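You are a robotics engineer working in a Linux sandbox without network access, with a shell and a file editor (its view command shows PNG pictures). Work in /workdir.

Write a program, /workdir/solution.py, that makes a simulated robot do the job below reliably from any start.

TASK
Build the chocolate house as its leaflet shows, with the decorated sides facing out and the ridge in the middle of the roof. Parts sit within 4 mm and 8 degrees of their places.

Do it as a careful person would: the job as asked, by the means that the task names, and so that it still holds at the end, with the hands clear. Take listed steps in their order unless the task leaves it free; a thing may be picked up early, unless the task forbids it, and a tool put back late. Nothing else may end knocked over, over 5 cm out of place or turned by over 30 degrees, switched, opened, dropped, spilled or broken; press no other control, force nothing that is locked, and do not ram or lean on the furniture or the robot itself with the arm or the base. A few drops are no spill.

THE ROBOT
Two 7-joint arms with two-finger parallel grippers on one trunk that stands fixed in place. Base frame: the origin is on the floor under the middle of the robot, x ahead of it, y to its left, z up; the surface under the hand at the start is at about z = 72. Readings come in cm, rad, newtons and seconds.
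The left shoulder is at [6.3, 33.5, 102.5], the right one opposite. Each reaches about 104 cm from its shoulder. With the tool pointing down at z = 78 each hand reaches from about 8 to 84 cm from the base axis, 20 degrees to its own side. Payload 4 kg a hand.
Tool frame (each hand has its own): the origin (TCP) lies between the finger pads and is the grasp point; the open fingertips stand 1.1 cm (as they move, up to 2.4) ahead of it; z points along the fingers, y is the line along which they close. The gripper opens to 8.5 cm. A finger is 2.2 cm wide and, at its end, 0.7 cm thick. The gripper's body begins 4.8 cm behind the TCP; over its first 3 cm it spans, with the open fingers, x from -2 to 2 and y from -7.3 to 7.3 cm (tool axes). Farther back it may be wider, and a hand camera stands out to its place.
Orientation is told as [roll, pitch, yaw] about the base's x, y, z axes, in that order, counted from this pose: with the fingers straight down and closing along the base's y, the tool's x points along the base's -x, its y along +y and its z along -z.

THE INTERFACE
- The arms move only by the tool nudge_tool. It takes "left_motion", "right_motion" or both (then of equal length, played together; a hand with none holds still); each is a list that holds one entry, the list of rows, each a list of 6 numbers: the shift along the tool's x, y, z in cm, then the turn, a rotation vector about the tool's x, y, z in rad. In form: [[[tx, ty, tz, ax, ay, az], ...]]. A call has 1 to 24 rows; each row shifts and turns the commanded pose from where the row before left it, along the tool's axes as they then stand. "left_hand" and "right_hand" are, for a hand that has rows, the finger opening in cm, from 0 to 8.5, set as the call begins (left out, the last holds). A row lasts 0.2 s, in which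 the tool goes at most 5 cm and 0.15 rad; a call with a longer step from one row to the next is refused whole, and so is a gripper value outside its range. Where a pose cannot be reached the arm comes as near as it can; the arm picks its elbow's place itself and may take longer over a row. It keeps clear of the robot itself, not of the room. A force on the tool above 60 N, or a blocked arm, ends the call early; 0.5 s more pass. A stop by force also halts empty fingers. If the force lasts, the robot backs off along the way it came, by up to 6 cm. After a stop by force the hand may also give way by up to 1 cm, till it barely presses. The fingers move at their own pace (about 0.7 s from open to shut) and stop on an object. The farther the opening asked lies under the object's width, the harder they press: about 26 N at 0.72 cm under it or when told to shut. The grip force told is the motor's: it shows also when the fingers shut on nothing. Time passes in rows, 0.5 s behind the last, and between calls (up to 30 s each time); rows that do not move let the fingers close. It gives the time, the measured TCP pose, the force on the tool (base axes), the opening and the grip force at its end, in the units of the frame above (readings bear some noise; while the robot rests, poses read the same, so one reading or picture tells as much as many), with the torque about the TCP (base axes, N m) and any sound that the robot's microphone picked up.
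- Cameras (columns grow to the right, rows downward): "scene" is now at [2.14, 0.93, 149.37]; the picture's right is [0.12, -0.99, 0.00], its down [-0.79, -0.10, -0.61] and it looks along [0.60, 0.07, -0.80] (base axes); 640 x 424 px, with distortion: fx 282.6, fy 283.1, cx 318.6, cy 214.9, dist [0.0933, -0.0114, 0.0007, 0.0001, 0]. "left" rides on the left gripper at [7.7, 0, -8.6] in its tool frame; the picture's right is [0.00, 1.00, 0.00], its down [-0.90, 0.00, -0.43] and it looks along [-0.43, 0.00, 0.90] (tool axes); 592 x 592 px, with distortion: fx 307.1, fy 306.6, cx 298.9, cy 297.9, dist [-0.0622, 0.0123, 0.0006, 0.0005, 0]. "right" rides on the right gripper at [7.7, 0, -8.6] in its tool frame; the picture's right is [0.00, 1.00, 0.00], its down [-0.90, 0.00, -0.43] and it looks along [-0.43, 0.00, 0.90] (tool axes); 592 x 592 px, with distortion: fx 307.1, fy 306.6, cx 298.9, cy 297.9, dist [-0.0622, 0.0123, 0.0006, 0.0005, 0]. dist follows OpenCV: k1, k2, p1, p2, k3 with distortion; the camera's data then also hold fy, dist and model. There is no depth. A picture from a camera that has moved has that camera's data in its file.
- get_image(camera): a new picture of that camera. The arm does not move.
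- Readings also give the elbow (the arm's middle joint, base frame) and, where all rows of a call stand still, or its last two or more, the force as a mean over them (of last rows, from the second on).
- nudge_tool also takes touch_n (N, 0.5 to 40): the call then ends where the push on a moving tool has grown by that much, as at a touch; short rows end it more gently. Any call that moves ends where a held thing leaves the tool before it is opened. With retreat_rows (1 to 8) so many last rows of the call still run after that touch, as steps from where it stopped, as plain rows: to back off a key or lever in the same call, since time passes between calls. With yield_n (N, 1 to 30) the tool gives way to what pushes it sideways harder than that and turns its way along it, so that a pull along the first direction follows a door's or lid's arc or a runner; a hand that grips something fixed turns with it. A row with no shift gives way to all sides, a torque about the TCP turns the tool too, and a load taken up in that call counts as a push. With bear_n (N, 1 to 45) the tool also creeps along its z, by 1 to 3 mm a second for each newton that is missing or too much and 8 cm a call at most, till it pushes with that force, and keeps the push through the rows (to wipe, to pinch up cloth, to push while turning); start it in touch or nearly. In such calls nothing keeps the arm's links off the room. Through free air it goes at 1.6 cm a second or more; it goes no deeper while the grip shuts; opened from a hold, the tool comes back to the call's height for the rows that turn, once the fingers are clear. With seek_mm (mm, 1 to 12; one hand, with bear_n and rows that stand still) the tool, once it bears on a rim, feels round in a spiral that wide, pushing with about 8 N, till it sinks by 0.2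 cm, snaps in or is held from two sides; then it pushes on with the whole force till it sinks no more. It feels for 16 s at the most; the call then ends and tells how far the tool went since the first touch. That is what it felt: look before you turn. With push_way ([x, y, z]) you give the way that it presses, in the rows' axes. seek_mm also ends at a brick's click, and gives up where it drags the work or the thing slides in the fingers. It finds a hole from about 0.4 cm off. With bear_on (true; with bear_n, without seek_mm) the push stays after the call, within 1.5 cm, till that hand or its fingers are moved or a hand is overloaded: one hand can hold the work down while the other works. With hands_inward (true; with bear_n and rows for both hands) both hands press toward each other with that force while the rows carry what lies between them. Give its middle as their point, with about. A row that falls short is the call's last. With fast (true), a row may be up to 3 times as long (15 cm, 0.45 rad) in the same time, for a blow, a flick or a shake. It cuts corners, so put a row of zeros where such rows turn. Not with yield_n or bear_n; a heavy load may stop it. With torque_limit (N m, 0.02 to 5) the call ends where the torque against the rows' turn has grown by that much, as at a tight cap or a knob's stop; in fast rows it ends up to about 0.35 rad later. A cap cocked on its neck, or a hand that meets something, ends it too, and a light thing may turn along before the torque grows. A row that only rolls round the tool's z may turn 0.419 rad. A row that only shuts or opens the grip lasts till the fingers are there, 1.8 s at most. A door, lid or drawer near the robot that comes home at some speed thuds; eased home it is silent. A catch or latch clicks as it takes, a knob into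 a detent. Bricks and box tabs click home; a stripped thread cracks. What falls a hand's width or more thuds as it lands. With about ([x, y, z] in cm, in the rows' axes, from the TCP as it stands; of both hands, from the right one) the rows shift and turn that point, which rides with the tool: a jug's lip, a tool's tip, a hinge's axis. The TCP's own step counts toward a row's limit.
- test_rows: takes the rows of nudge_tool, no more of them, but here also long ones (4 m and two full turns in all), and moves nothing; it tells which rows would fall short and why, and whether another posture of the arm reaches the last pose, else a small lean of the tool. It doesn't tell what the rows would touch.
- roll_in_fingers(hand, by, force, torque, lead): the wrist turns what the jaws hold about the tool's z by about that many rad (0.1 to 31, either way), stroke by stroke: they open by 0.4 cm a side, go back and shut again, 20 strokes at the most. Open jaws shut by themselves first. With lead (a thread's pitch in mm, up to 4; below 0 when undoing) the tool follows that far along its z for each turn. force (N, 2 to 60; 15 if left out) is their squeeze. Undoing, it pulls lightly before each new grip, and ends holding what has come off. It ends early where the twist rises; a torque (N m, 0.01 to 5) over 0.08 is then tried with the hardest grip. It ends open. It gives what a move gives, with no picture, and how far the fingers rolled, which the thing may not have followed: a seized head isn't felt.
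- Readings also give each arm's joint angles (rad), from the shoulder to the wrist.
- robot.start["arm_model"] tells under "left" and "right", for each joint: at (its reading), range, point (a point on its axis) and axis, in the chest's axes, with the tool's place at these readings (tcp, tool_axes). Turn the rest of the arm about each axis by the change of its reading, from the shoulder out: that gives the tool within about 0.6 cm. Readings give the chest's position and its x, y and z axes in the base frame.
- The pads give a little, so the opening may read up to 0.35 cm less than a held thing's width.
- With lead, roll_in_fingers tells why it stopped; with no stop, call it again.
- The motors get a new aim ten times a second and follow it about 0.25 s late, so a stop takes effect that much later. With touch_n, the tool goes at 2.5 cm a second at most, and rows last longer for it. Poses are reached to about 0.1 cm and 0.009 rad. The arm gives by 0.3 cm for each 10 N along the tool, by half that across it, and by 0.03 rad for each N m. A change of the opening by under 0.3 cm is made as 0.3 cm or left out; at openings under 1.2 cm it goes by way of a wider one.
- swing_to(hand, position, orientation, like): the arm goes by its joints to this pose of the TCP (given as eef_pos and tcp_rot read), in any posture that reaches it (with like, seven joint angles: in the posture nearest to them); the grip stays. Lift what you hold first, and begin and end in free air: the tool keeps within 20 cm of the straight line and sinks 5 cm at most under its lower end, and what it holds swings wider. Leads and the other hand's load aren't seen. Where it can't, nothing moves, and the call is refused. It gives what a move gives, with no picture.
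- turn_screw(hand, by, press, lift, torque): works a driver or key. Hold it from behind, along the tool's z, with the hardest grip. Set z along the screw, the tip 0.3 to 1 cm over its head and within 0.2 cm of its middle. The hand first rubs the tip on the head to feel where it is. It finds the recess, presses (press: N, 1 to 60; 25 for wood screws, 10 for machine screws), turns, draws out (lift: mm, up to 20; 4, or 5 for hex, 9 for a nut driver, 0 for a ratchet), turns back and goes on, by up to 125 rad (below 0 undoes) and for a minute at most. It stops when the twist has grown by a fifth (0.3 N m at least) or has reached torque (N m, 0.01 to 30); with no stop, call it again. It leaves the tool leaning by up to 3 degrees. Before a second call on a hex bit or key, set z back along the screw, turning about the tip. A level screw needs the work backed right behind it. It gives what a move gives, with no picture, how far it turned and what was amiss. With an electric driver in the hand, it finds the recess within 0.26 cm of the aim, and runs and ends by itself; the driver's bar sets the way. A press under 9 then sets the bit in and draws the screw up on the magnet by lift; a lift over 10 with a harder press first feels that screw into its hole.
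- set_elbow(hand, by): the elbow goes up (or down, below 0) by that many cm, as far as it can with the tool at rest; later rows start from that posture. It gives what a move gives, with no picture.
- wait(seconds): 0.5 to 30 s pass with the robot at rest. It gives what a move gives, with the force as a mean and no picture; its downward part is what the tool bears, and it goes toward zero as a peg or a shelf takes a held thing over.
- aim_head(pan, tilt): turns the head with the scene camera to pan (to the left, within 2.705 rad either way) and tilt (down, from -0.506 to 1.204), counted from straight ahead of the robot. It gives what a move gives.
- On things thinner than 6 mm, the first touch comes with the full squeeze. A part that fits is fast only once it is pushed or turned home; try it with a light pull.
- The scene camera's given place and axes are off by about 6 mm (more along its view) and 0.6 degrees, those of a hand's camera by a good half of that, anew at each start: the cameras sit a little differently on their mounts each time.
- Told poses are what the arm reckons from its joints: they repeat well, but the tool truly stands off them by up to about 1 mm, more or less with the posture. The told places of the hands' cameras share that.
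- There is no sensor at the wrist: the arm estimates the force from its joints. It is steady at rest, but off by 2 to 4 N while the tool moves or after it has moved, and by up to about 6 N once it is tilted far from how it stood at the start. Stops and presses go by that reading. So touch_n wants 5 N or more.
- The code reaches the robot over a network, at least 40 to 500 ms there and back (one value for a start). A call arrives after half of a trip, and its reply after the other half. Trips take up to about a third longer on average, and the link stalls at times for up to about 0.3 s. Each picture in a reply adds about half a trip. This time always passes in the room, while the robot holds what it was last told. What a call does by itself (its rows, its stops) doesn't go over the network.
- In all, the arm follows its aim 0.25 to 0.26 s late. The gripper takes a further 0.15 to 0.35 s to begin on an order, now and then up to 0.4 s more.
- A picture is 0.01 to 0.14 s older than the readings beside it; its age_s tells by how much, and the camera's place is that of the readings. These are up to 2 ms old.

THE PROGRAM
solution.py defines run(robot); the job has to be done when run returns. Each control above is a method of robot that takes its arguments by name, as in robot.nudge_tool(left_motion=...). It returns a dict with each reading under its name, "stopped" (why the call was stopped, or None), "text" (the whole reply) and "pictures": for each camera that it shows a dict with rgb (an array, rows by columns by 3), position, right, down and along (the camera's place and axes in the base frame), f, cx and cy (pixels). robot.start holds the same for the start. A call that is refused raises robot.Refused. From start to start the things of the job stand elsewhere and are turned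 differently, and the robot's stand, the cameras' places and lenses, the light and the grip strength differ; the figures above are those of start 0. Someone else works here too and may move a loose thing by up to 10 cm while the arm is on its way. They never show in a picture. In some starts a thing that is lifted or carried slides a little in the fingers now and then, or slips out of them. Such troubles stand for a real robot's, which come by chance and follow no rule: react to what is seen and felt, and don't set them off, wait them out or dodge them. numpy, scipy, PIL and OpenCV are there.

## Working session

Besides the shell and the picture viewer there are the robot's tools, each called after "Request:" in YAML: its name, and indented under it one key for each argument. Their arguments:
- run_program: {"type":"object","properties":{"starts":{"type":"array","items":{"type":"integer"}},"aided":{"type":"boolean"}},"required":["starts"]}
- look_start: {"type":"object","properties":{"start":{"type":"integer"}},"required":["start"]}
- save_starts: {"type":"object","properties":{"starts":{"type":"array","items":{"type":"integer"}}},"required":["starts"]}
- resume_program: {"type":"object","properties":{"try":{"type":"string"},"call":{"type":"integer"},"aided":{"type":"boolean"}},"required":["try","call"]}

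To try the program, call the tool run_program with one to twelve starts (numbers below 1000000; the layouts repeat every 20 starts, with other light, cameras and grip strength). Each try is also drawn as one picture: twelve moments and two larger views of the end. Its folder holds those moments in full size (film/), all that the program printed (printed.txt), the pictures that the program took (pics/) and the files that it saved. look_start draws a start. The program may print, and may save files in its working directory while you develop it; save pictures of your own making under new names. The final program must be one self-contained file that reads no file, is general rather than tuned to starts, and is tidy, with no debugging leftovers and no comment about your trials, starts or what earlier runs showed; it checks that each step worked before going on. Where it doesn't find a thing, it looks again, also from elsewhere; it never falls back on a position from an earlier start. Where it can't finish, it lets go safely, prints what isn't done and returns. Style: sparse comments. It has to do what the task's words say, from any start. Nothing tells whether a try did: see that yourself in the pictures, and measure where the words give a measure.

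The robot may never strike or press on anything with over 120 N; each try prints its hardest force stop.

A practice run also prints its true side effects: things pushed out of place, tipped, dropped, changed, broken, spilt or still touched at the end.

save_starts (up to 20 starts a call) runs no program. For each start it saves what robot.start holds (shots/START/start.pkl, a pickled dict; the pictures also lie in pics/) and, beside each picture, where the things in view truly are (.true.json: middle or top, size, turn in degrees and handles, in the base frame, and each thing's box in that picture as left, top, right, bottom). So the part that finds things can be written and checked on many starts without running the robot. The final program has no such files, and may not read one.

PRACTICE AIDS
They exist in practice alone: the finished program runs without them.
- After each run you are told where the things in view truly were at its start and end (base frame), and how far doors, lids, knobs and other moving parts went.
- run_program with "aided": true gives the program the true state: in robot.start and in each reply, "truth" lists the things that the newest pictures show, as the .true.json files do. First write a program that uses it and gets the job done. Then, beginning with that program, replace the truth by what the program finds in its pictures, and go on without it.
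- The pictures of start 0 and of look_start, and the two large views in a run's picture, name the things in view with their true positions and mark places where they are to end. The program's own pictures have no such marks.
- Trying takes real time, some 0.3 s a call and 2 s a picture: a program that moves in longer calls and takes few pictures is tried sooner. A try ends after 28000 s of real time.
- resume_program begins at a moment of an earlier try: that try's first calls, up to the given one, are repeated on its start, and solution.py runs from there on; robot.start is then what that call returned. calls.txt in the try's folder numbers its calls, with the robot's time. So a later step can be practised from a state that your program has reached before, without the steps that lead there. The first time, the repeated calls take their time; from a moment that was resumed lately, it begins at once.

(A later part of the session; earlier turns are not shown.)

```bash
cd /workdir; cat src/d_plan.py
```

```text
# ---------------------------------------------------------------- planning

class Grip:
    """The tool's pose on a part, the width it closes to, and the shift that frees the fingers."""

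    def __init__(self, tip, ahead, closing, width, away, play=1.4, cost=0.0, pinch=0):
        self.pose = frame(np.array([np.cross(closing, ahead), closing, ahead]).T, tip - fingertip(width) * ahead)
        self.width, self.opening = width, round(min(8.5, width + play), 1)
        self.away, self.cost = shift(*(away @ self.pose[:3, :3])), cost
        self.direction, self.pinch = tuple(self.pose[:3, 1:3].round(3).ravel() + 0.0), pinch


# For each part: the axis along which the fingers close, the width there, the middle of what they press on, and a cost.
# A tree's rim has twenty sides; it spins in the fingers unless they lie on its flats.
PINCHES = {
    "wall": [(Y, 0.6, (0, 0, 2.0), 0)],
    "gable": [(Y, 0.6, (0, 0, 4.0), 0)],
    "door": [(X, 2.8, (0, 0, 2.1), 0), (Y, 0.6, (0, 0, 2.0), 1.5)],
    "roof slab": [(Y, 0.6, (0, 0, 2.0), 0)],
    "ridge": [(X, 2.2, (0, 0, 4.0), 0), (Y, 2.2, (0, 0, 4.0), 0)],
    "tree": [(turn("z", yaw)[:3, 0], 3.55, (0, 0, 1.2), 0) for yaw in (9, 99)],
    "fence": [(X, 6.2, (0, 0, 1.3), 0), (Y, 0.6, (0, 0, 1.0), 1.5)],
}
# More of them for parts that have fallen.
SPARE_PINCHES = {
    "wall": [(Z, 5.7, (0, 0, 2.05), 0), (X, 5.4, (0, 0, -0.3), 2)]
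    + [p for k in (-1, 1) for p in ((Z, 5.7, (k * 1.8, 0, 2.05), 0.5), (Z, 4.77, (k * 4.0, 0, 2.52), 1.5),
                                    (Y, 0.6, (k * 2.5, 0, 2.0), 1))],
    "gable": [(X, 6.0, (0, 0, -0.4), 0)]
    + [p for k in (-1, 1) for p in ((unit(k * X - Z), 0.6, (k * 5.4, 0, 4.7), 3), (Y, 0.6, (k * 2.8, 0, 3.0), 1))],
    "door": [(X, 2.8, (0, 0, 1.0), 0.3), (Z, 5.07, (0, 0, 1.73), 1), (X, 2.0, (0, 0, -0.3), 2)],
    "roof slab": [(Z, 6.9, (x, 0, 2.65), abs(x) / 4) for x in (0, -2.5, 2.5, -5, 5)]
    + [(Y, 0.6, (x, 0, z), 1) for x, z in ((-2.5, 2.65), (2.5, 2.65), (0, 5.2), (0, -0.2))],
    "ridge": [(X, 3.85, (0, y, 0.1), 2) for y in (0, -4, 4)],
    "tree": [(turn("z", yaw)[:3, 0], 3.55, (0, 0, 1.2), 0) for yaw in range(27, 180, 18) if yaw != 99],
    "fence": [(Z, 3.7, (x, 0, 1.05), 1.5) for x in (-0.65, 0.65)] + [(X, 4.0, (0, 0, -0.3), 2)],
}


def pad_contact(shape, grip):
    """The area with which the weaker pad lies on the part."""
    tip = fingertip(grip.width)
    pad = np.array(list(product(np.arange(-1, 1.05, 0.1), [0], tip - np.arange(0.05, 3.3, 0.1))))
    areas = []
    for side in (-1, 1):
        P = apply(grip.pose, pad + side * (grip.width / 2 - 0.15) * Y)
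        inside = np.maximum.reduceat(P @ shape.planes[:, :3].T + shape.planes[:, 3], shape.starts, axis=1).min(1) < 0
        areas.append(0.01 * inside.sum() * (inside[pad[:, 2] > tip - 1.6].any()))
    return min(areas)


def tips(name, closing, middle, ahead, cost, fallen):
    """Places for the fingertips when they come to the pinch along ahead, and the way on which they leave."""
    across = np.cross(closing, ahead)
    if closing is Y and name in TAB_LENGTH:
        outline = middle - ahead * (20 - SHAPES[name].cast(middle - 20 * ahead, ahead[None])[0][0])
        depths = (3.0, 2.0, 1.2) if fallen else [1.4 if cost else 3.0] * int(ahead[2] < 0.3)
        return [outline + depth * ahead for depth in depths], (4 + abs(ahead[0])) * Z if ahead[2] < -0.7 else -4.5 * ahead
    places = [middle + a * ahead + b * across for a in (1.3, 0.9, 0.5, 0.2) for b in (0, -0.7, 0.7)]
    if fallen and name in TAB_LENGTH and abs(ahead[1]) > 0.4:
        # For a plate that lies flat, the fingertips' leading corner stops short of its far face.
        places += [middle + np.sign(ahead[1]) * (depth * Y - 1.1 * np.sign(across[1]) * across) + b * np.cross(closing, Y)
                   for depth in (0.22, 0.1, -0.04) for b in (0, -0.45, 0.45, -0.9, 0.9)]
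    return places, 3.5 * Z if ahead[2] < -0.95 else -3.5 * ahead


@lru_cache(maxsize=None)
def grips(name, fallen=False):
    shape, found = SHAPES[name], []
    for k, (closing, width, middle, cost) in enumerate(PINCHES[name] + SPARE_PINCHES[name] * fallen):
        for degrees in (*range(-180, 180, 15), -8, 8):
            ahead = Rot.from_rotvec(np.radians(degrees) * closing).apply(Y if closing[2] else -Z).round(9)
            places, away = tips(name, closing, np.array(middle), ahead, cost, fallen)
            for tip in places:
                grip = Grip(tip, ahead, closing, width, away)
                area = pad_contact(shape, grip)
                if area > 0.17 and gap(gripper(round(width + 0.3, 1)), grip.pose, shape, np.eye(4), 0.2) > 0.1:
                    total = cost + 0.8 / area + 0.3 * abs((tip - middle) @ np.cross(closing, ahead))
                    found += [Grip(tip, ahead, side * closing, width, away, play, total + 2 * (1.4 - play), k)
                              for side in (-1, 1) for play in (1.4, 0.7)[:1 + fallen]]
    return sorted(found, key=lambda grip: grip.cost)


def best_few(name, count, usable):
    """Of all the grips on a part, the best few usable ones for each pinch and direction."""
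    found, counts = [], Counter()
    for grip in grips(name, True):
        if counts[grip.direction, grip.pinch] < count and usable(grip):
            counts[grip.direction, grip.pinch] += 1
            found.append(grip)
    return found


def free_grips(part, obstacles):
    """The grips on a loose part for which there is room."""
    def usable(grip):
        T = part.pose @ grip.pose
        return T[2, 2] < -0.1 and all(clearance([(gripper(w), T)], obstacles, 0.1) > 0.05 for w in (grip.opening, grip.width))

    return best_few(part.name, 3, usable)


@lru_cache(maxsize=None)
def top_grips(name):
    """The grips that leave the part's foot free."""
    return best_few(name, 3, lambda grip: grip.pose[2, 2] < -0.6 and grip.opening > grip.width + 1
                    and apply(grip.pose, gripper(grip.width).corners)[:, 2].min() > 0.1)


def takeovers(name, hold, width):
    """The grips with which a part can be taken from a hand that stands at hold in the part's frame."""
    return (g for g in top_grips(name) if gap(gripper(g.opening), [g.pose, g.pose @ g.away], gripper(width), hold, 0.6) >= 0.5)


class Seat:
    """A pose on a board in which a part is to be let go, and the pose it then comes to rest in.
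    Place is the place in the house that it fills, if any."""

    def __init__(self, board, local, rest, place=None, slotted=True, lead=(0, 0, 0), cost=0.0):
        self.board, self.local, self.rest, self.place = board, local, rest, place
        self.slotted, self.lead, self.cost = slotted, np.array(lead), cost

    @property
    def pose(self):
        return self.board.pose @ self.local

    @property
    def hover(self):
        return raised(self.pose, 1.25 if self.slotted else 0.9)

    @property
    def entry(self):
        return shift(*(self.board.pose[:3, :3] @ self.lead)) @ raised(self.hover, 0.3)


def seats(base, place, leans=(0,)):
    name, T = PLACES[place]
    if name == "roof slab":
        return [Seat(base, T @ propped(a) @ F, T @ F, place, False, cost=a / 40 + cost)
                for a in (0, 10, 21, 27, 33) for F, cost in ((np.eye(4), 0), (flipped(name, "y"), 3))]
    lead = 0.6 * unit((T[:3, 3] - HOUSE_Y * Y) * (1, 1, 0))
    return [Seat(base, S @ turn("x", lean), S, place, name != "ridge", lead, abs(lean) / 2)
            for S in (T @ turn("z", a) for a in SYMMETRY.get(name, [0])) for lean in (leans if name in TAB_LENGTH else [0])]


def spare_seats(part, things):
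    """The free slots of the holders that take the part, to grip it anew there."""
    found = []
    for holder in things:
        for name, x, y in STOCK.get(holder.name, []):
            fits = name == part.name or TAB_LENGTH.get(part.name, 99) < TAB_LENGTH.get(name, 0)
            if fits and not any(t.parent is holder and near(t.local, spot(x, y), 2, 360) for t in things):
                found += [Seat(holder, spot(x, y, a), spot(x, y, a), cost=4.0) for a in SYMMETRY.get(part.name, (0, 180))]
    return found


def niches(part, base, things):
    """The poses in which the part would rest in the house or in a holder, where no other is."""
    found = [seat for place, (name, _) in enumerate(PLACES) if name == part.name for seat in seats(base, place) if not seat.cost]
    poses = [seat.board.pose @ seat.rest for seat in found + spare_seats(part, things)]
    return [T for T in poses if all(norm(apply(T, part.shape.centre) - t.middle) > 2 for t in things)]


def effort(arm, poses):
    """Joint angles for the tool's poses, and how awkward each is."""
    lean = np.degrees(np.arccos(np.clip(-poses[:, 2, 2], -1, 1)))
    q, margin = np.zeros((len(poses), 7)), np.zeros(len(poses))
    if (lean < 100).any():
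        q[lean < 100], margin[lean < 100] = arm.solve(poses[lean < 100])
    cost = (lean / 50) ** 2 + 12 * np.maximum(0, 0.45 - margin) ** 2 + 3 * np.maximum(0, q[:, 0] - 0.6) ** 2
    return q, np.where(margin > 0.05, cost, np.inf)


def squeeze_cost(arm, T, beyond, grip, q, obstacles):
    """What it costs to work at T: the open fingers come or go there, and the tool also passes the poses beyond."""
    way = np.array([T, *between(T, T @ grip.away, 3), *beyond])
    room = clearance([(gripper(grip.width), T), (gripper(grip.opening), way)], obstacles, 0.7)
    if room < 0.05:
        return np.inf
    joints, margin = arm.solve(way[[0, 3, -1]], q)
    if margin.min() < 0.03 or clearance(arm.bodies(T, joints[0])[-2:], obstacles, 0.7) < 0.5:
        return np.inf
    return 4 * (0.7 - room) ** 2


def cheapest(bounds, extra):
    """The index and total of the least bounds[index] + extra(index), asking for as few extras as it can."""
    best, least = None, np.inf
    for flat in np.argsort(bounds, axis=None):
        index = np.unravel_index(flat, bounds.shape)
        if bounds[index] >= least - 0.1:
            break
        total = bounds[index] + extra(*index)
        if total < least:
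            best, least = index, total
    return best, least


def meetings(arm, obstacles):
    """Poses in free air, with joint angles and cost, in which the arm can hold its part out to the other hand."""
    shape, in_hand = arm.load
    turns = Rot.random(500, random_state=0).as_matrix()
    starts = np.array([frame(R, (x, 0, TABLE_Z + 19)) @ shift(*-shape.centre) for R in turns for x in (40, 48)])
    tools = starts @ inv(in_hand)
    inward = -tools[:, 1, 2] * arm.outward
    starts, tools = starts[inward > 0.3], tools[inward > 0.3]
    q, cost = effort(arm, tools)
    good = (k for k in np.argsort(cost)
            if cost[k] < 4 and clearance(arm.bodies(tools[k], q[k], load=arm.load), obstacles, 3) >= 3)
    return [(starts[k], q[k], cost[k]) for k in islice(good, 60)]


def beside(part, thing):
    """Whether the thing is near enough to be in the way of a hand at the part."""
    return gap(part.shape, part.pose, thing.shape, thing.pose, 8) < 8


def runs_into(part, poses, thing):
    resting = min(0, gap(part.shape, part.pose, thing.shape, thing.pose, 0.1))
    return gap(part.shape, poses, thing.shape, thing.pose, 0.1) < resting - 0.15


def covered(part, things):
    """Whether something rests on the part."""
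    return any(runs_into(part, [raised(part.pose, height) for height in (0.4, 0.8, 1.2)], t) for t in things if t.name in PINCHES)


class Plan:
    """A grip with which the arm gets a part from where it is, even the other hand, to one of the seats.
    Without seats, it is a grip to pick the part up and hand it over."""

    def __init__(self, arm, part, choices, obstacles):
        self.arm, self.part, self.cost, self.watched = arm, part, np.inf, False
        held, giver = arm.held is part, arm.other if arm.other.held is part else None
        others = [t for t in obstacles if t is not part]
        options = [arm.grip] if held else free_grips(part, others) if part.loose else grips(part.name)
        if giver:
            hold = inv(part.pose) @ giver.pose
            options = list(takeovers(part.name, hold, giver.grip.width))
            starts = meetings(giver, others)
        elif not held and covered(part, others):
            return
        else:
            # A plate has play in its slot: leaning it there gives the arm some more reach.
            leans = (0, -4, 4, -7, 7) if part.name in ("gable", "roof slab") and part.root.name in STOCK else (0,)
            starts = [(part.pose @ turn("x", lean), lean, abs(lean) / 4) for lean in leans]
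        if not options or not starts:
            return
        G = np.array([inv(part.pose) @ arm.pose] if held else [g.pose for g in options])
        _, kinds, alike = np.unique([g.direction for g in options], True, True, axis=0)

        def efforts(poses):
            q, cost = effort(arm, (np.array(poses)[:, None] @ G[kinds]).reshape(-1, 4, 4))
            return q.reshape(len(poses), -1, 7)[:, alike.ravel()], cost.reshape(len(poses), -1)[:, alike.ravel()]

        @lru_cache(maxsize=None)
        def picking(k, g):
            T, q = starts[k][0] @ G[g], pick_q[k, g]
            if giver:
                arms = ghosts(giver.bodies(starts[k][0] @ hold, starts[k][1]))
                return squeeze_cost(arm, T, [T @ shift(z=-8)], options[g], q, others + arms)
            return 0.0 if held else squeeze_cost(arm, T, [raised(T, 1.5)], options[g], q, others)

        @lru_cache(maxsize=None)
        def putting(s, g):
            if not choices:
                return 0.0 if any(takeovers(part.name, G[g], options[g].width)) else np.inf
            seat = choices[s]
            eye = apply(seat.hover @ G[g], arm.camera[:3, 3])
            sight = apply(seat.hover, part.shape.centre) - eye
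            blind = trace([(t.shape, t.pose) for t in others], eye, unit(sight)[None])[1][0] < norm(sight)
            return 1.5 * blind + squeeze_cost(arm, seat.pose @ G[g], [seat.entry @ G[g]], options[g], put_q[s, g], others)

        pick_q, pick = (arm.joints[None, None], np.zeros((1, 1))) if held else efforts([start[0] for start in starts])
        put_q, put = efforts([seat.pose for seat in choices]) if choices else (pick_q[:1], np.zeros((1, len(G))))
        pick = pick + [g.cost for g in options] + [[start[2]] for start in starts]
        for ahead in part.tried:
            pick += 2 * ((part.pose @ G)[:, :3, 2] @ ahead > 0.9)
        put = put + ([[seat.cost] for seat in choices] or 0) + abs(part.pose[1, 3] - arm.points[1, 1]) / 40

        def extra(k, s, g):
            return picking(k, g) + putting(s, g) if picking(k, g) < np.inf else np.inf

        best, self.cost = cheapest(pick[:, None] + put, extra)
        if best:
            k, s, g = best
            self.grip, self.seat = options[g], choices[s] if choices else None
            self.pick_q, self.put_q = pick_q[k, g], put_q[s, g]
            self.lean, self.meeting = (0, (starts[k][0] @ hold, starts[k][1])) if giver else (starts[k][1], None)


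class Push:
    """Shut fingers push a thing by a level step, at a point of it; the boards go along. The tool's path is given
    in the thing's frame. Arm is None if neither can do it."""

    def __init__(self, arms, thing, point, step, boards, obstacles):
        self.arm, self.thing, self.step, self.boards = None, thing, step, boards
        self.result = shift(*step) @ thing.pose
        way, others = unit(step), [t for t in obstacles if t is not thing]
        heading = frame(np.array([way, np.cross(Z, way), Z]).T)
        turns = [heading @ turn("x", sideways) @ turn("y", ahead) @ turn("z", yaw) @ frame(DOWN)
                 for sideways, ahead, yaw in product((0, -20, 20, -40, 40), (0, -15, 15, -30, 30), range(0, 360, 90))]
        corners = [apply(T, list(product((-1.1, 1.1), (-0.8, 0.8), [fingertip(0)]))) for T in turns]
        for depth, back in product((1.0, 0.6, 0.35, 0.15), (0.3, 0.7)):
            poses = np.array([shift(*point - way * (back + (P @ way).max()) - Z * (depth + P[:, 2].min())) @ T
                              for T, P in zip(turns, corners)])
            options = [(cost, arm, T, q) for arm in arms for T, q, cost in zip(poses, *effort(arm, poses)) if cost < np.inf]
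            for _, arm, T, q in sorted(options, key=first):
                end = shift(*step + back * way) @ T
                path = [T @ shift(z=-3), T, *between(T, end, 8), end @ shift(z=-3)]
                if (gap(gripper(0), path[:2], thing.shape, thing.pose, 0.2) > 0.1
                        and clearance(arm.bodies(path, q, 0), others, 0.2) > 0.1 and arm.solve(end, q)[1][0] > 0):
                    self.arm, self.q, self.path = arm, q, inv(thing.pose) @ path
                    return


def best_push(arms, part, things, view):
    """The push that is likeliest to make room for gripping a fallen part; None if there is none.
    The part stays where the view shows the table."""
    others = [t for t in things if t is not part]

    def helps(push):
        moved = copy(push.thing)
        moved.set_down(push.result)
        scene = [moved if t is push.thing else t for t in things]
        return any(Plan(arm, scene[things.index(part)], [], scene).cost < np.inf for arm in arms)

    def gain(push):
        before, after = (sum(gap(push.thing.shape, T, t.shape, t.pose, 5) for t in (others if push.thing is part else [part]))
                         for T in (push.thing.pose, push.result))
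        return after - before - 0.2 * norm(push.step)

    found = [Push(arms, t, apply(t.pose, (0, -6.5, 5.5)), 3 * t.pose[:3, 1], [t], things)
             for t in others if t.name == "leaflet" and t.leeway > 3 and beside(part, t)]
    points = apply(part.pose, part.shape.points)
    ways = [k * unit(axis * (1, 1, 0)) for axis in part.pose[:3, :3].T if abs(axis[2]) < 0.75 for k in (-1, 1)]
    for way in (way for way in ways if way @ part.pushed > -0.7):
        line = points[abs((points - part.middle) @ np.cross(way, Z)) < 0.7]
        for length in (2, 3, 5, 8, 11, 14):
            path = between(part.pose, shift(*way * length) @ part.pose, 2 * length)
            met = [t for t in others if runs_into(part, path, t)]
            if any(t.name not in ("base", *STOCK) or length > t.leeway for t in met) or view.strange(points + way * length):
                break
            found.append(Push(arms, part, line[(line @ way).argmin()], way * length, met, things))
            if not found[-1].arm:
                break
    found = sorted((push for push in found if push.arm), key=lambda push: norm(push.step) * (push.thing is part))
    return next(filter(helps, found), None) or max(found, key=gain, default=None)


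def ghosts(bodies):
    return [Thing("ghost", poses[0], shape=shape) for shape, poses in bodies]


def exits(arm, T, q, obstacles, berth, opening=None, height=0.0):
    """Poses in free air that the tool gets to in a straight line from T, those nearest to the height first."""
    ahead = np.arctan2(*(arm.points[1] - T[:3, 3])[1::-1])
    sideways = [(0, 0)] + [(r * np.cos(ahead + a), r * np.sin(ahead + a))
                           for r, angles in ((3.5, (0, 1, -1, 2, -2, 3)), (8, (0, 1, -1)), (14, (0,))) for a in angles]
    steps = sorted(((*side, up) for side in sideways for up in (0, 2.5, 5, 8, 11, 15, 20)),
                   key=lambda s: 1.5 * norm(s[:2]) + abs(s[2] - height) + 9 * (s[2] < height))
    ends = np.array([shift(*step) @ T for step in steps])
    needed = min(0.4, clearance(arm.bodies(T, q, opening, arm.load), obstacles, 0.5) - 0.05)
    for end, joints, margin in zip(ends, *arm.solve(ends, q)):
        if margin > 0 and clearance(arm.bodies(end, joints, opening, arm.load), obstacles, berth) >= berth:
            way = between(T, end, int(apart(T, end)[0]) + 1)
            if clearance(arm.bodies(way, [q, joints], opening, arm.load), obstacles, 0.5) >= needed:
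                yield end, joints


def sweep(arm, start, q0, end, q1):
    """The tool's poses, and the joint angles, on the way by the joints from one posture to another."""
    count = int(max(apart(start, end)[0] / 1.9, apart(start, end)[1] / 3.8, abs(q1 - q0).max() / 0.065)) + 1
    share = np.arange(count + 1)[:, None] / count
    q = q0 + share * (q1 - q0)
    T = arm.forward(q)[0]
    a, b = untwist(inv(T[0]) @ start), untwist(inv(T[-1]) @ end)
    return np.array([t @ twist(a + s * (b - a)) for t, s in zip(T, share)]), q


def route(arm, goal, q, obstacles, opening=None):
    """A clear way through free air from near the tool to near the goal, and the posture at its end."""
    berth = 1.5 if arm.held else 2.5
    if clearance(arm.bodies(goal, q, opening, arm.load), obstacles, 0.5) < 0.5:
        return None
    outs = list(islice(exits(arm, arm.pose, arm.joints, obstacles, berth), 0, 24, 3))
    ins = list(islice(exits(arm, goal, q, obstacles, berth, opening), 0, 24, 3))

    def length(A, B):
        """With a part in the hand, a step toward the table's front edge counts more."""
        return apart(A, B)[0] + 2 * max(0, (A - B)[0, 3]) * bool(arm.held)

    pairs = sorted(product(outs, ins), key=lambda p: length(arm.pose, p[0][0]) + length(goal, p[1][0]))
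    stops = np.array([shift(x, y * arm.outward, z) @ arm.pose for y in (15, 30, 0) for z in (0, 12) for x in (0, -12, 12)])
    detours = [[(T, joints)] for T, joints, margin in zip(stops, *arm.solve(stops, arm.joints)) if margin > 0.05]
    for via, count in [([], 64), ([(arm.parked, arm.PARKED)], 24)] + [(via, 3) for via in detours]:
        for out, into in pairs[:count]:
            stops = [out, *via, into]
            poses, joints = (np.concatenate(a) for a in zip(*[sweep(arm, *a, *b) for a, b in zip(stops, stops[1:])]))
            if clearance(arm.bodies(poses, joints, opening, arm.load), obstacles, berth) >= berth - 0.3:
                return np.array([*poses[:-1:2], poses[-1]]), into[1]
    return None


def viewpoints(arm, target, distances, elevations):
    """Poses of the tool from which its camera sees the target beside the fingers, the easiest first."""
    poses = np.array([shift(*target) @ turn("z", azimuth) @ turn("y", -90 - elevation) @ turn("z", roll)
                      @ shift(z=-distance) @ turn("x", -12) @ inv(arm.camera)
                      for azimuth, elevation, distance, roll in product(
                          range(0, 360, 20), elevations, distances, range(0, 360, 90))])
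    q, cost = effort(arm, poses)
    return [(poses[k], q[k], cost[k]) for k in np.argsort(cost) if cost[k] < np.inf]
```

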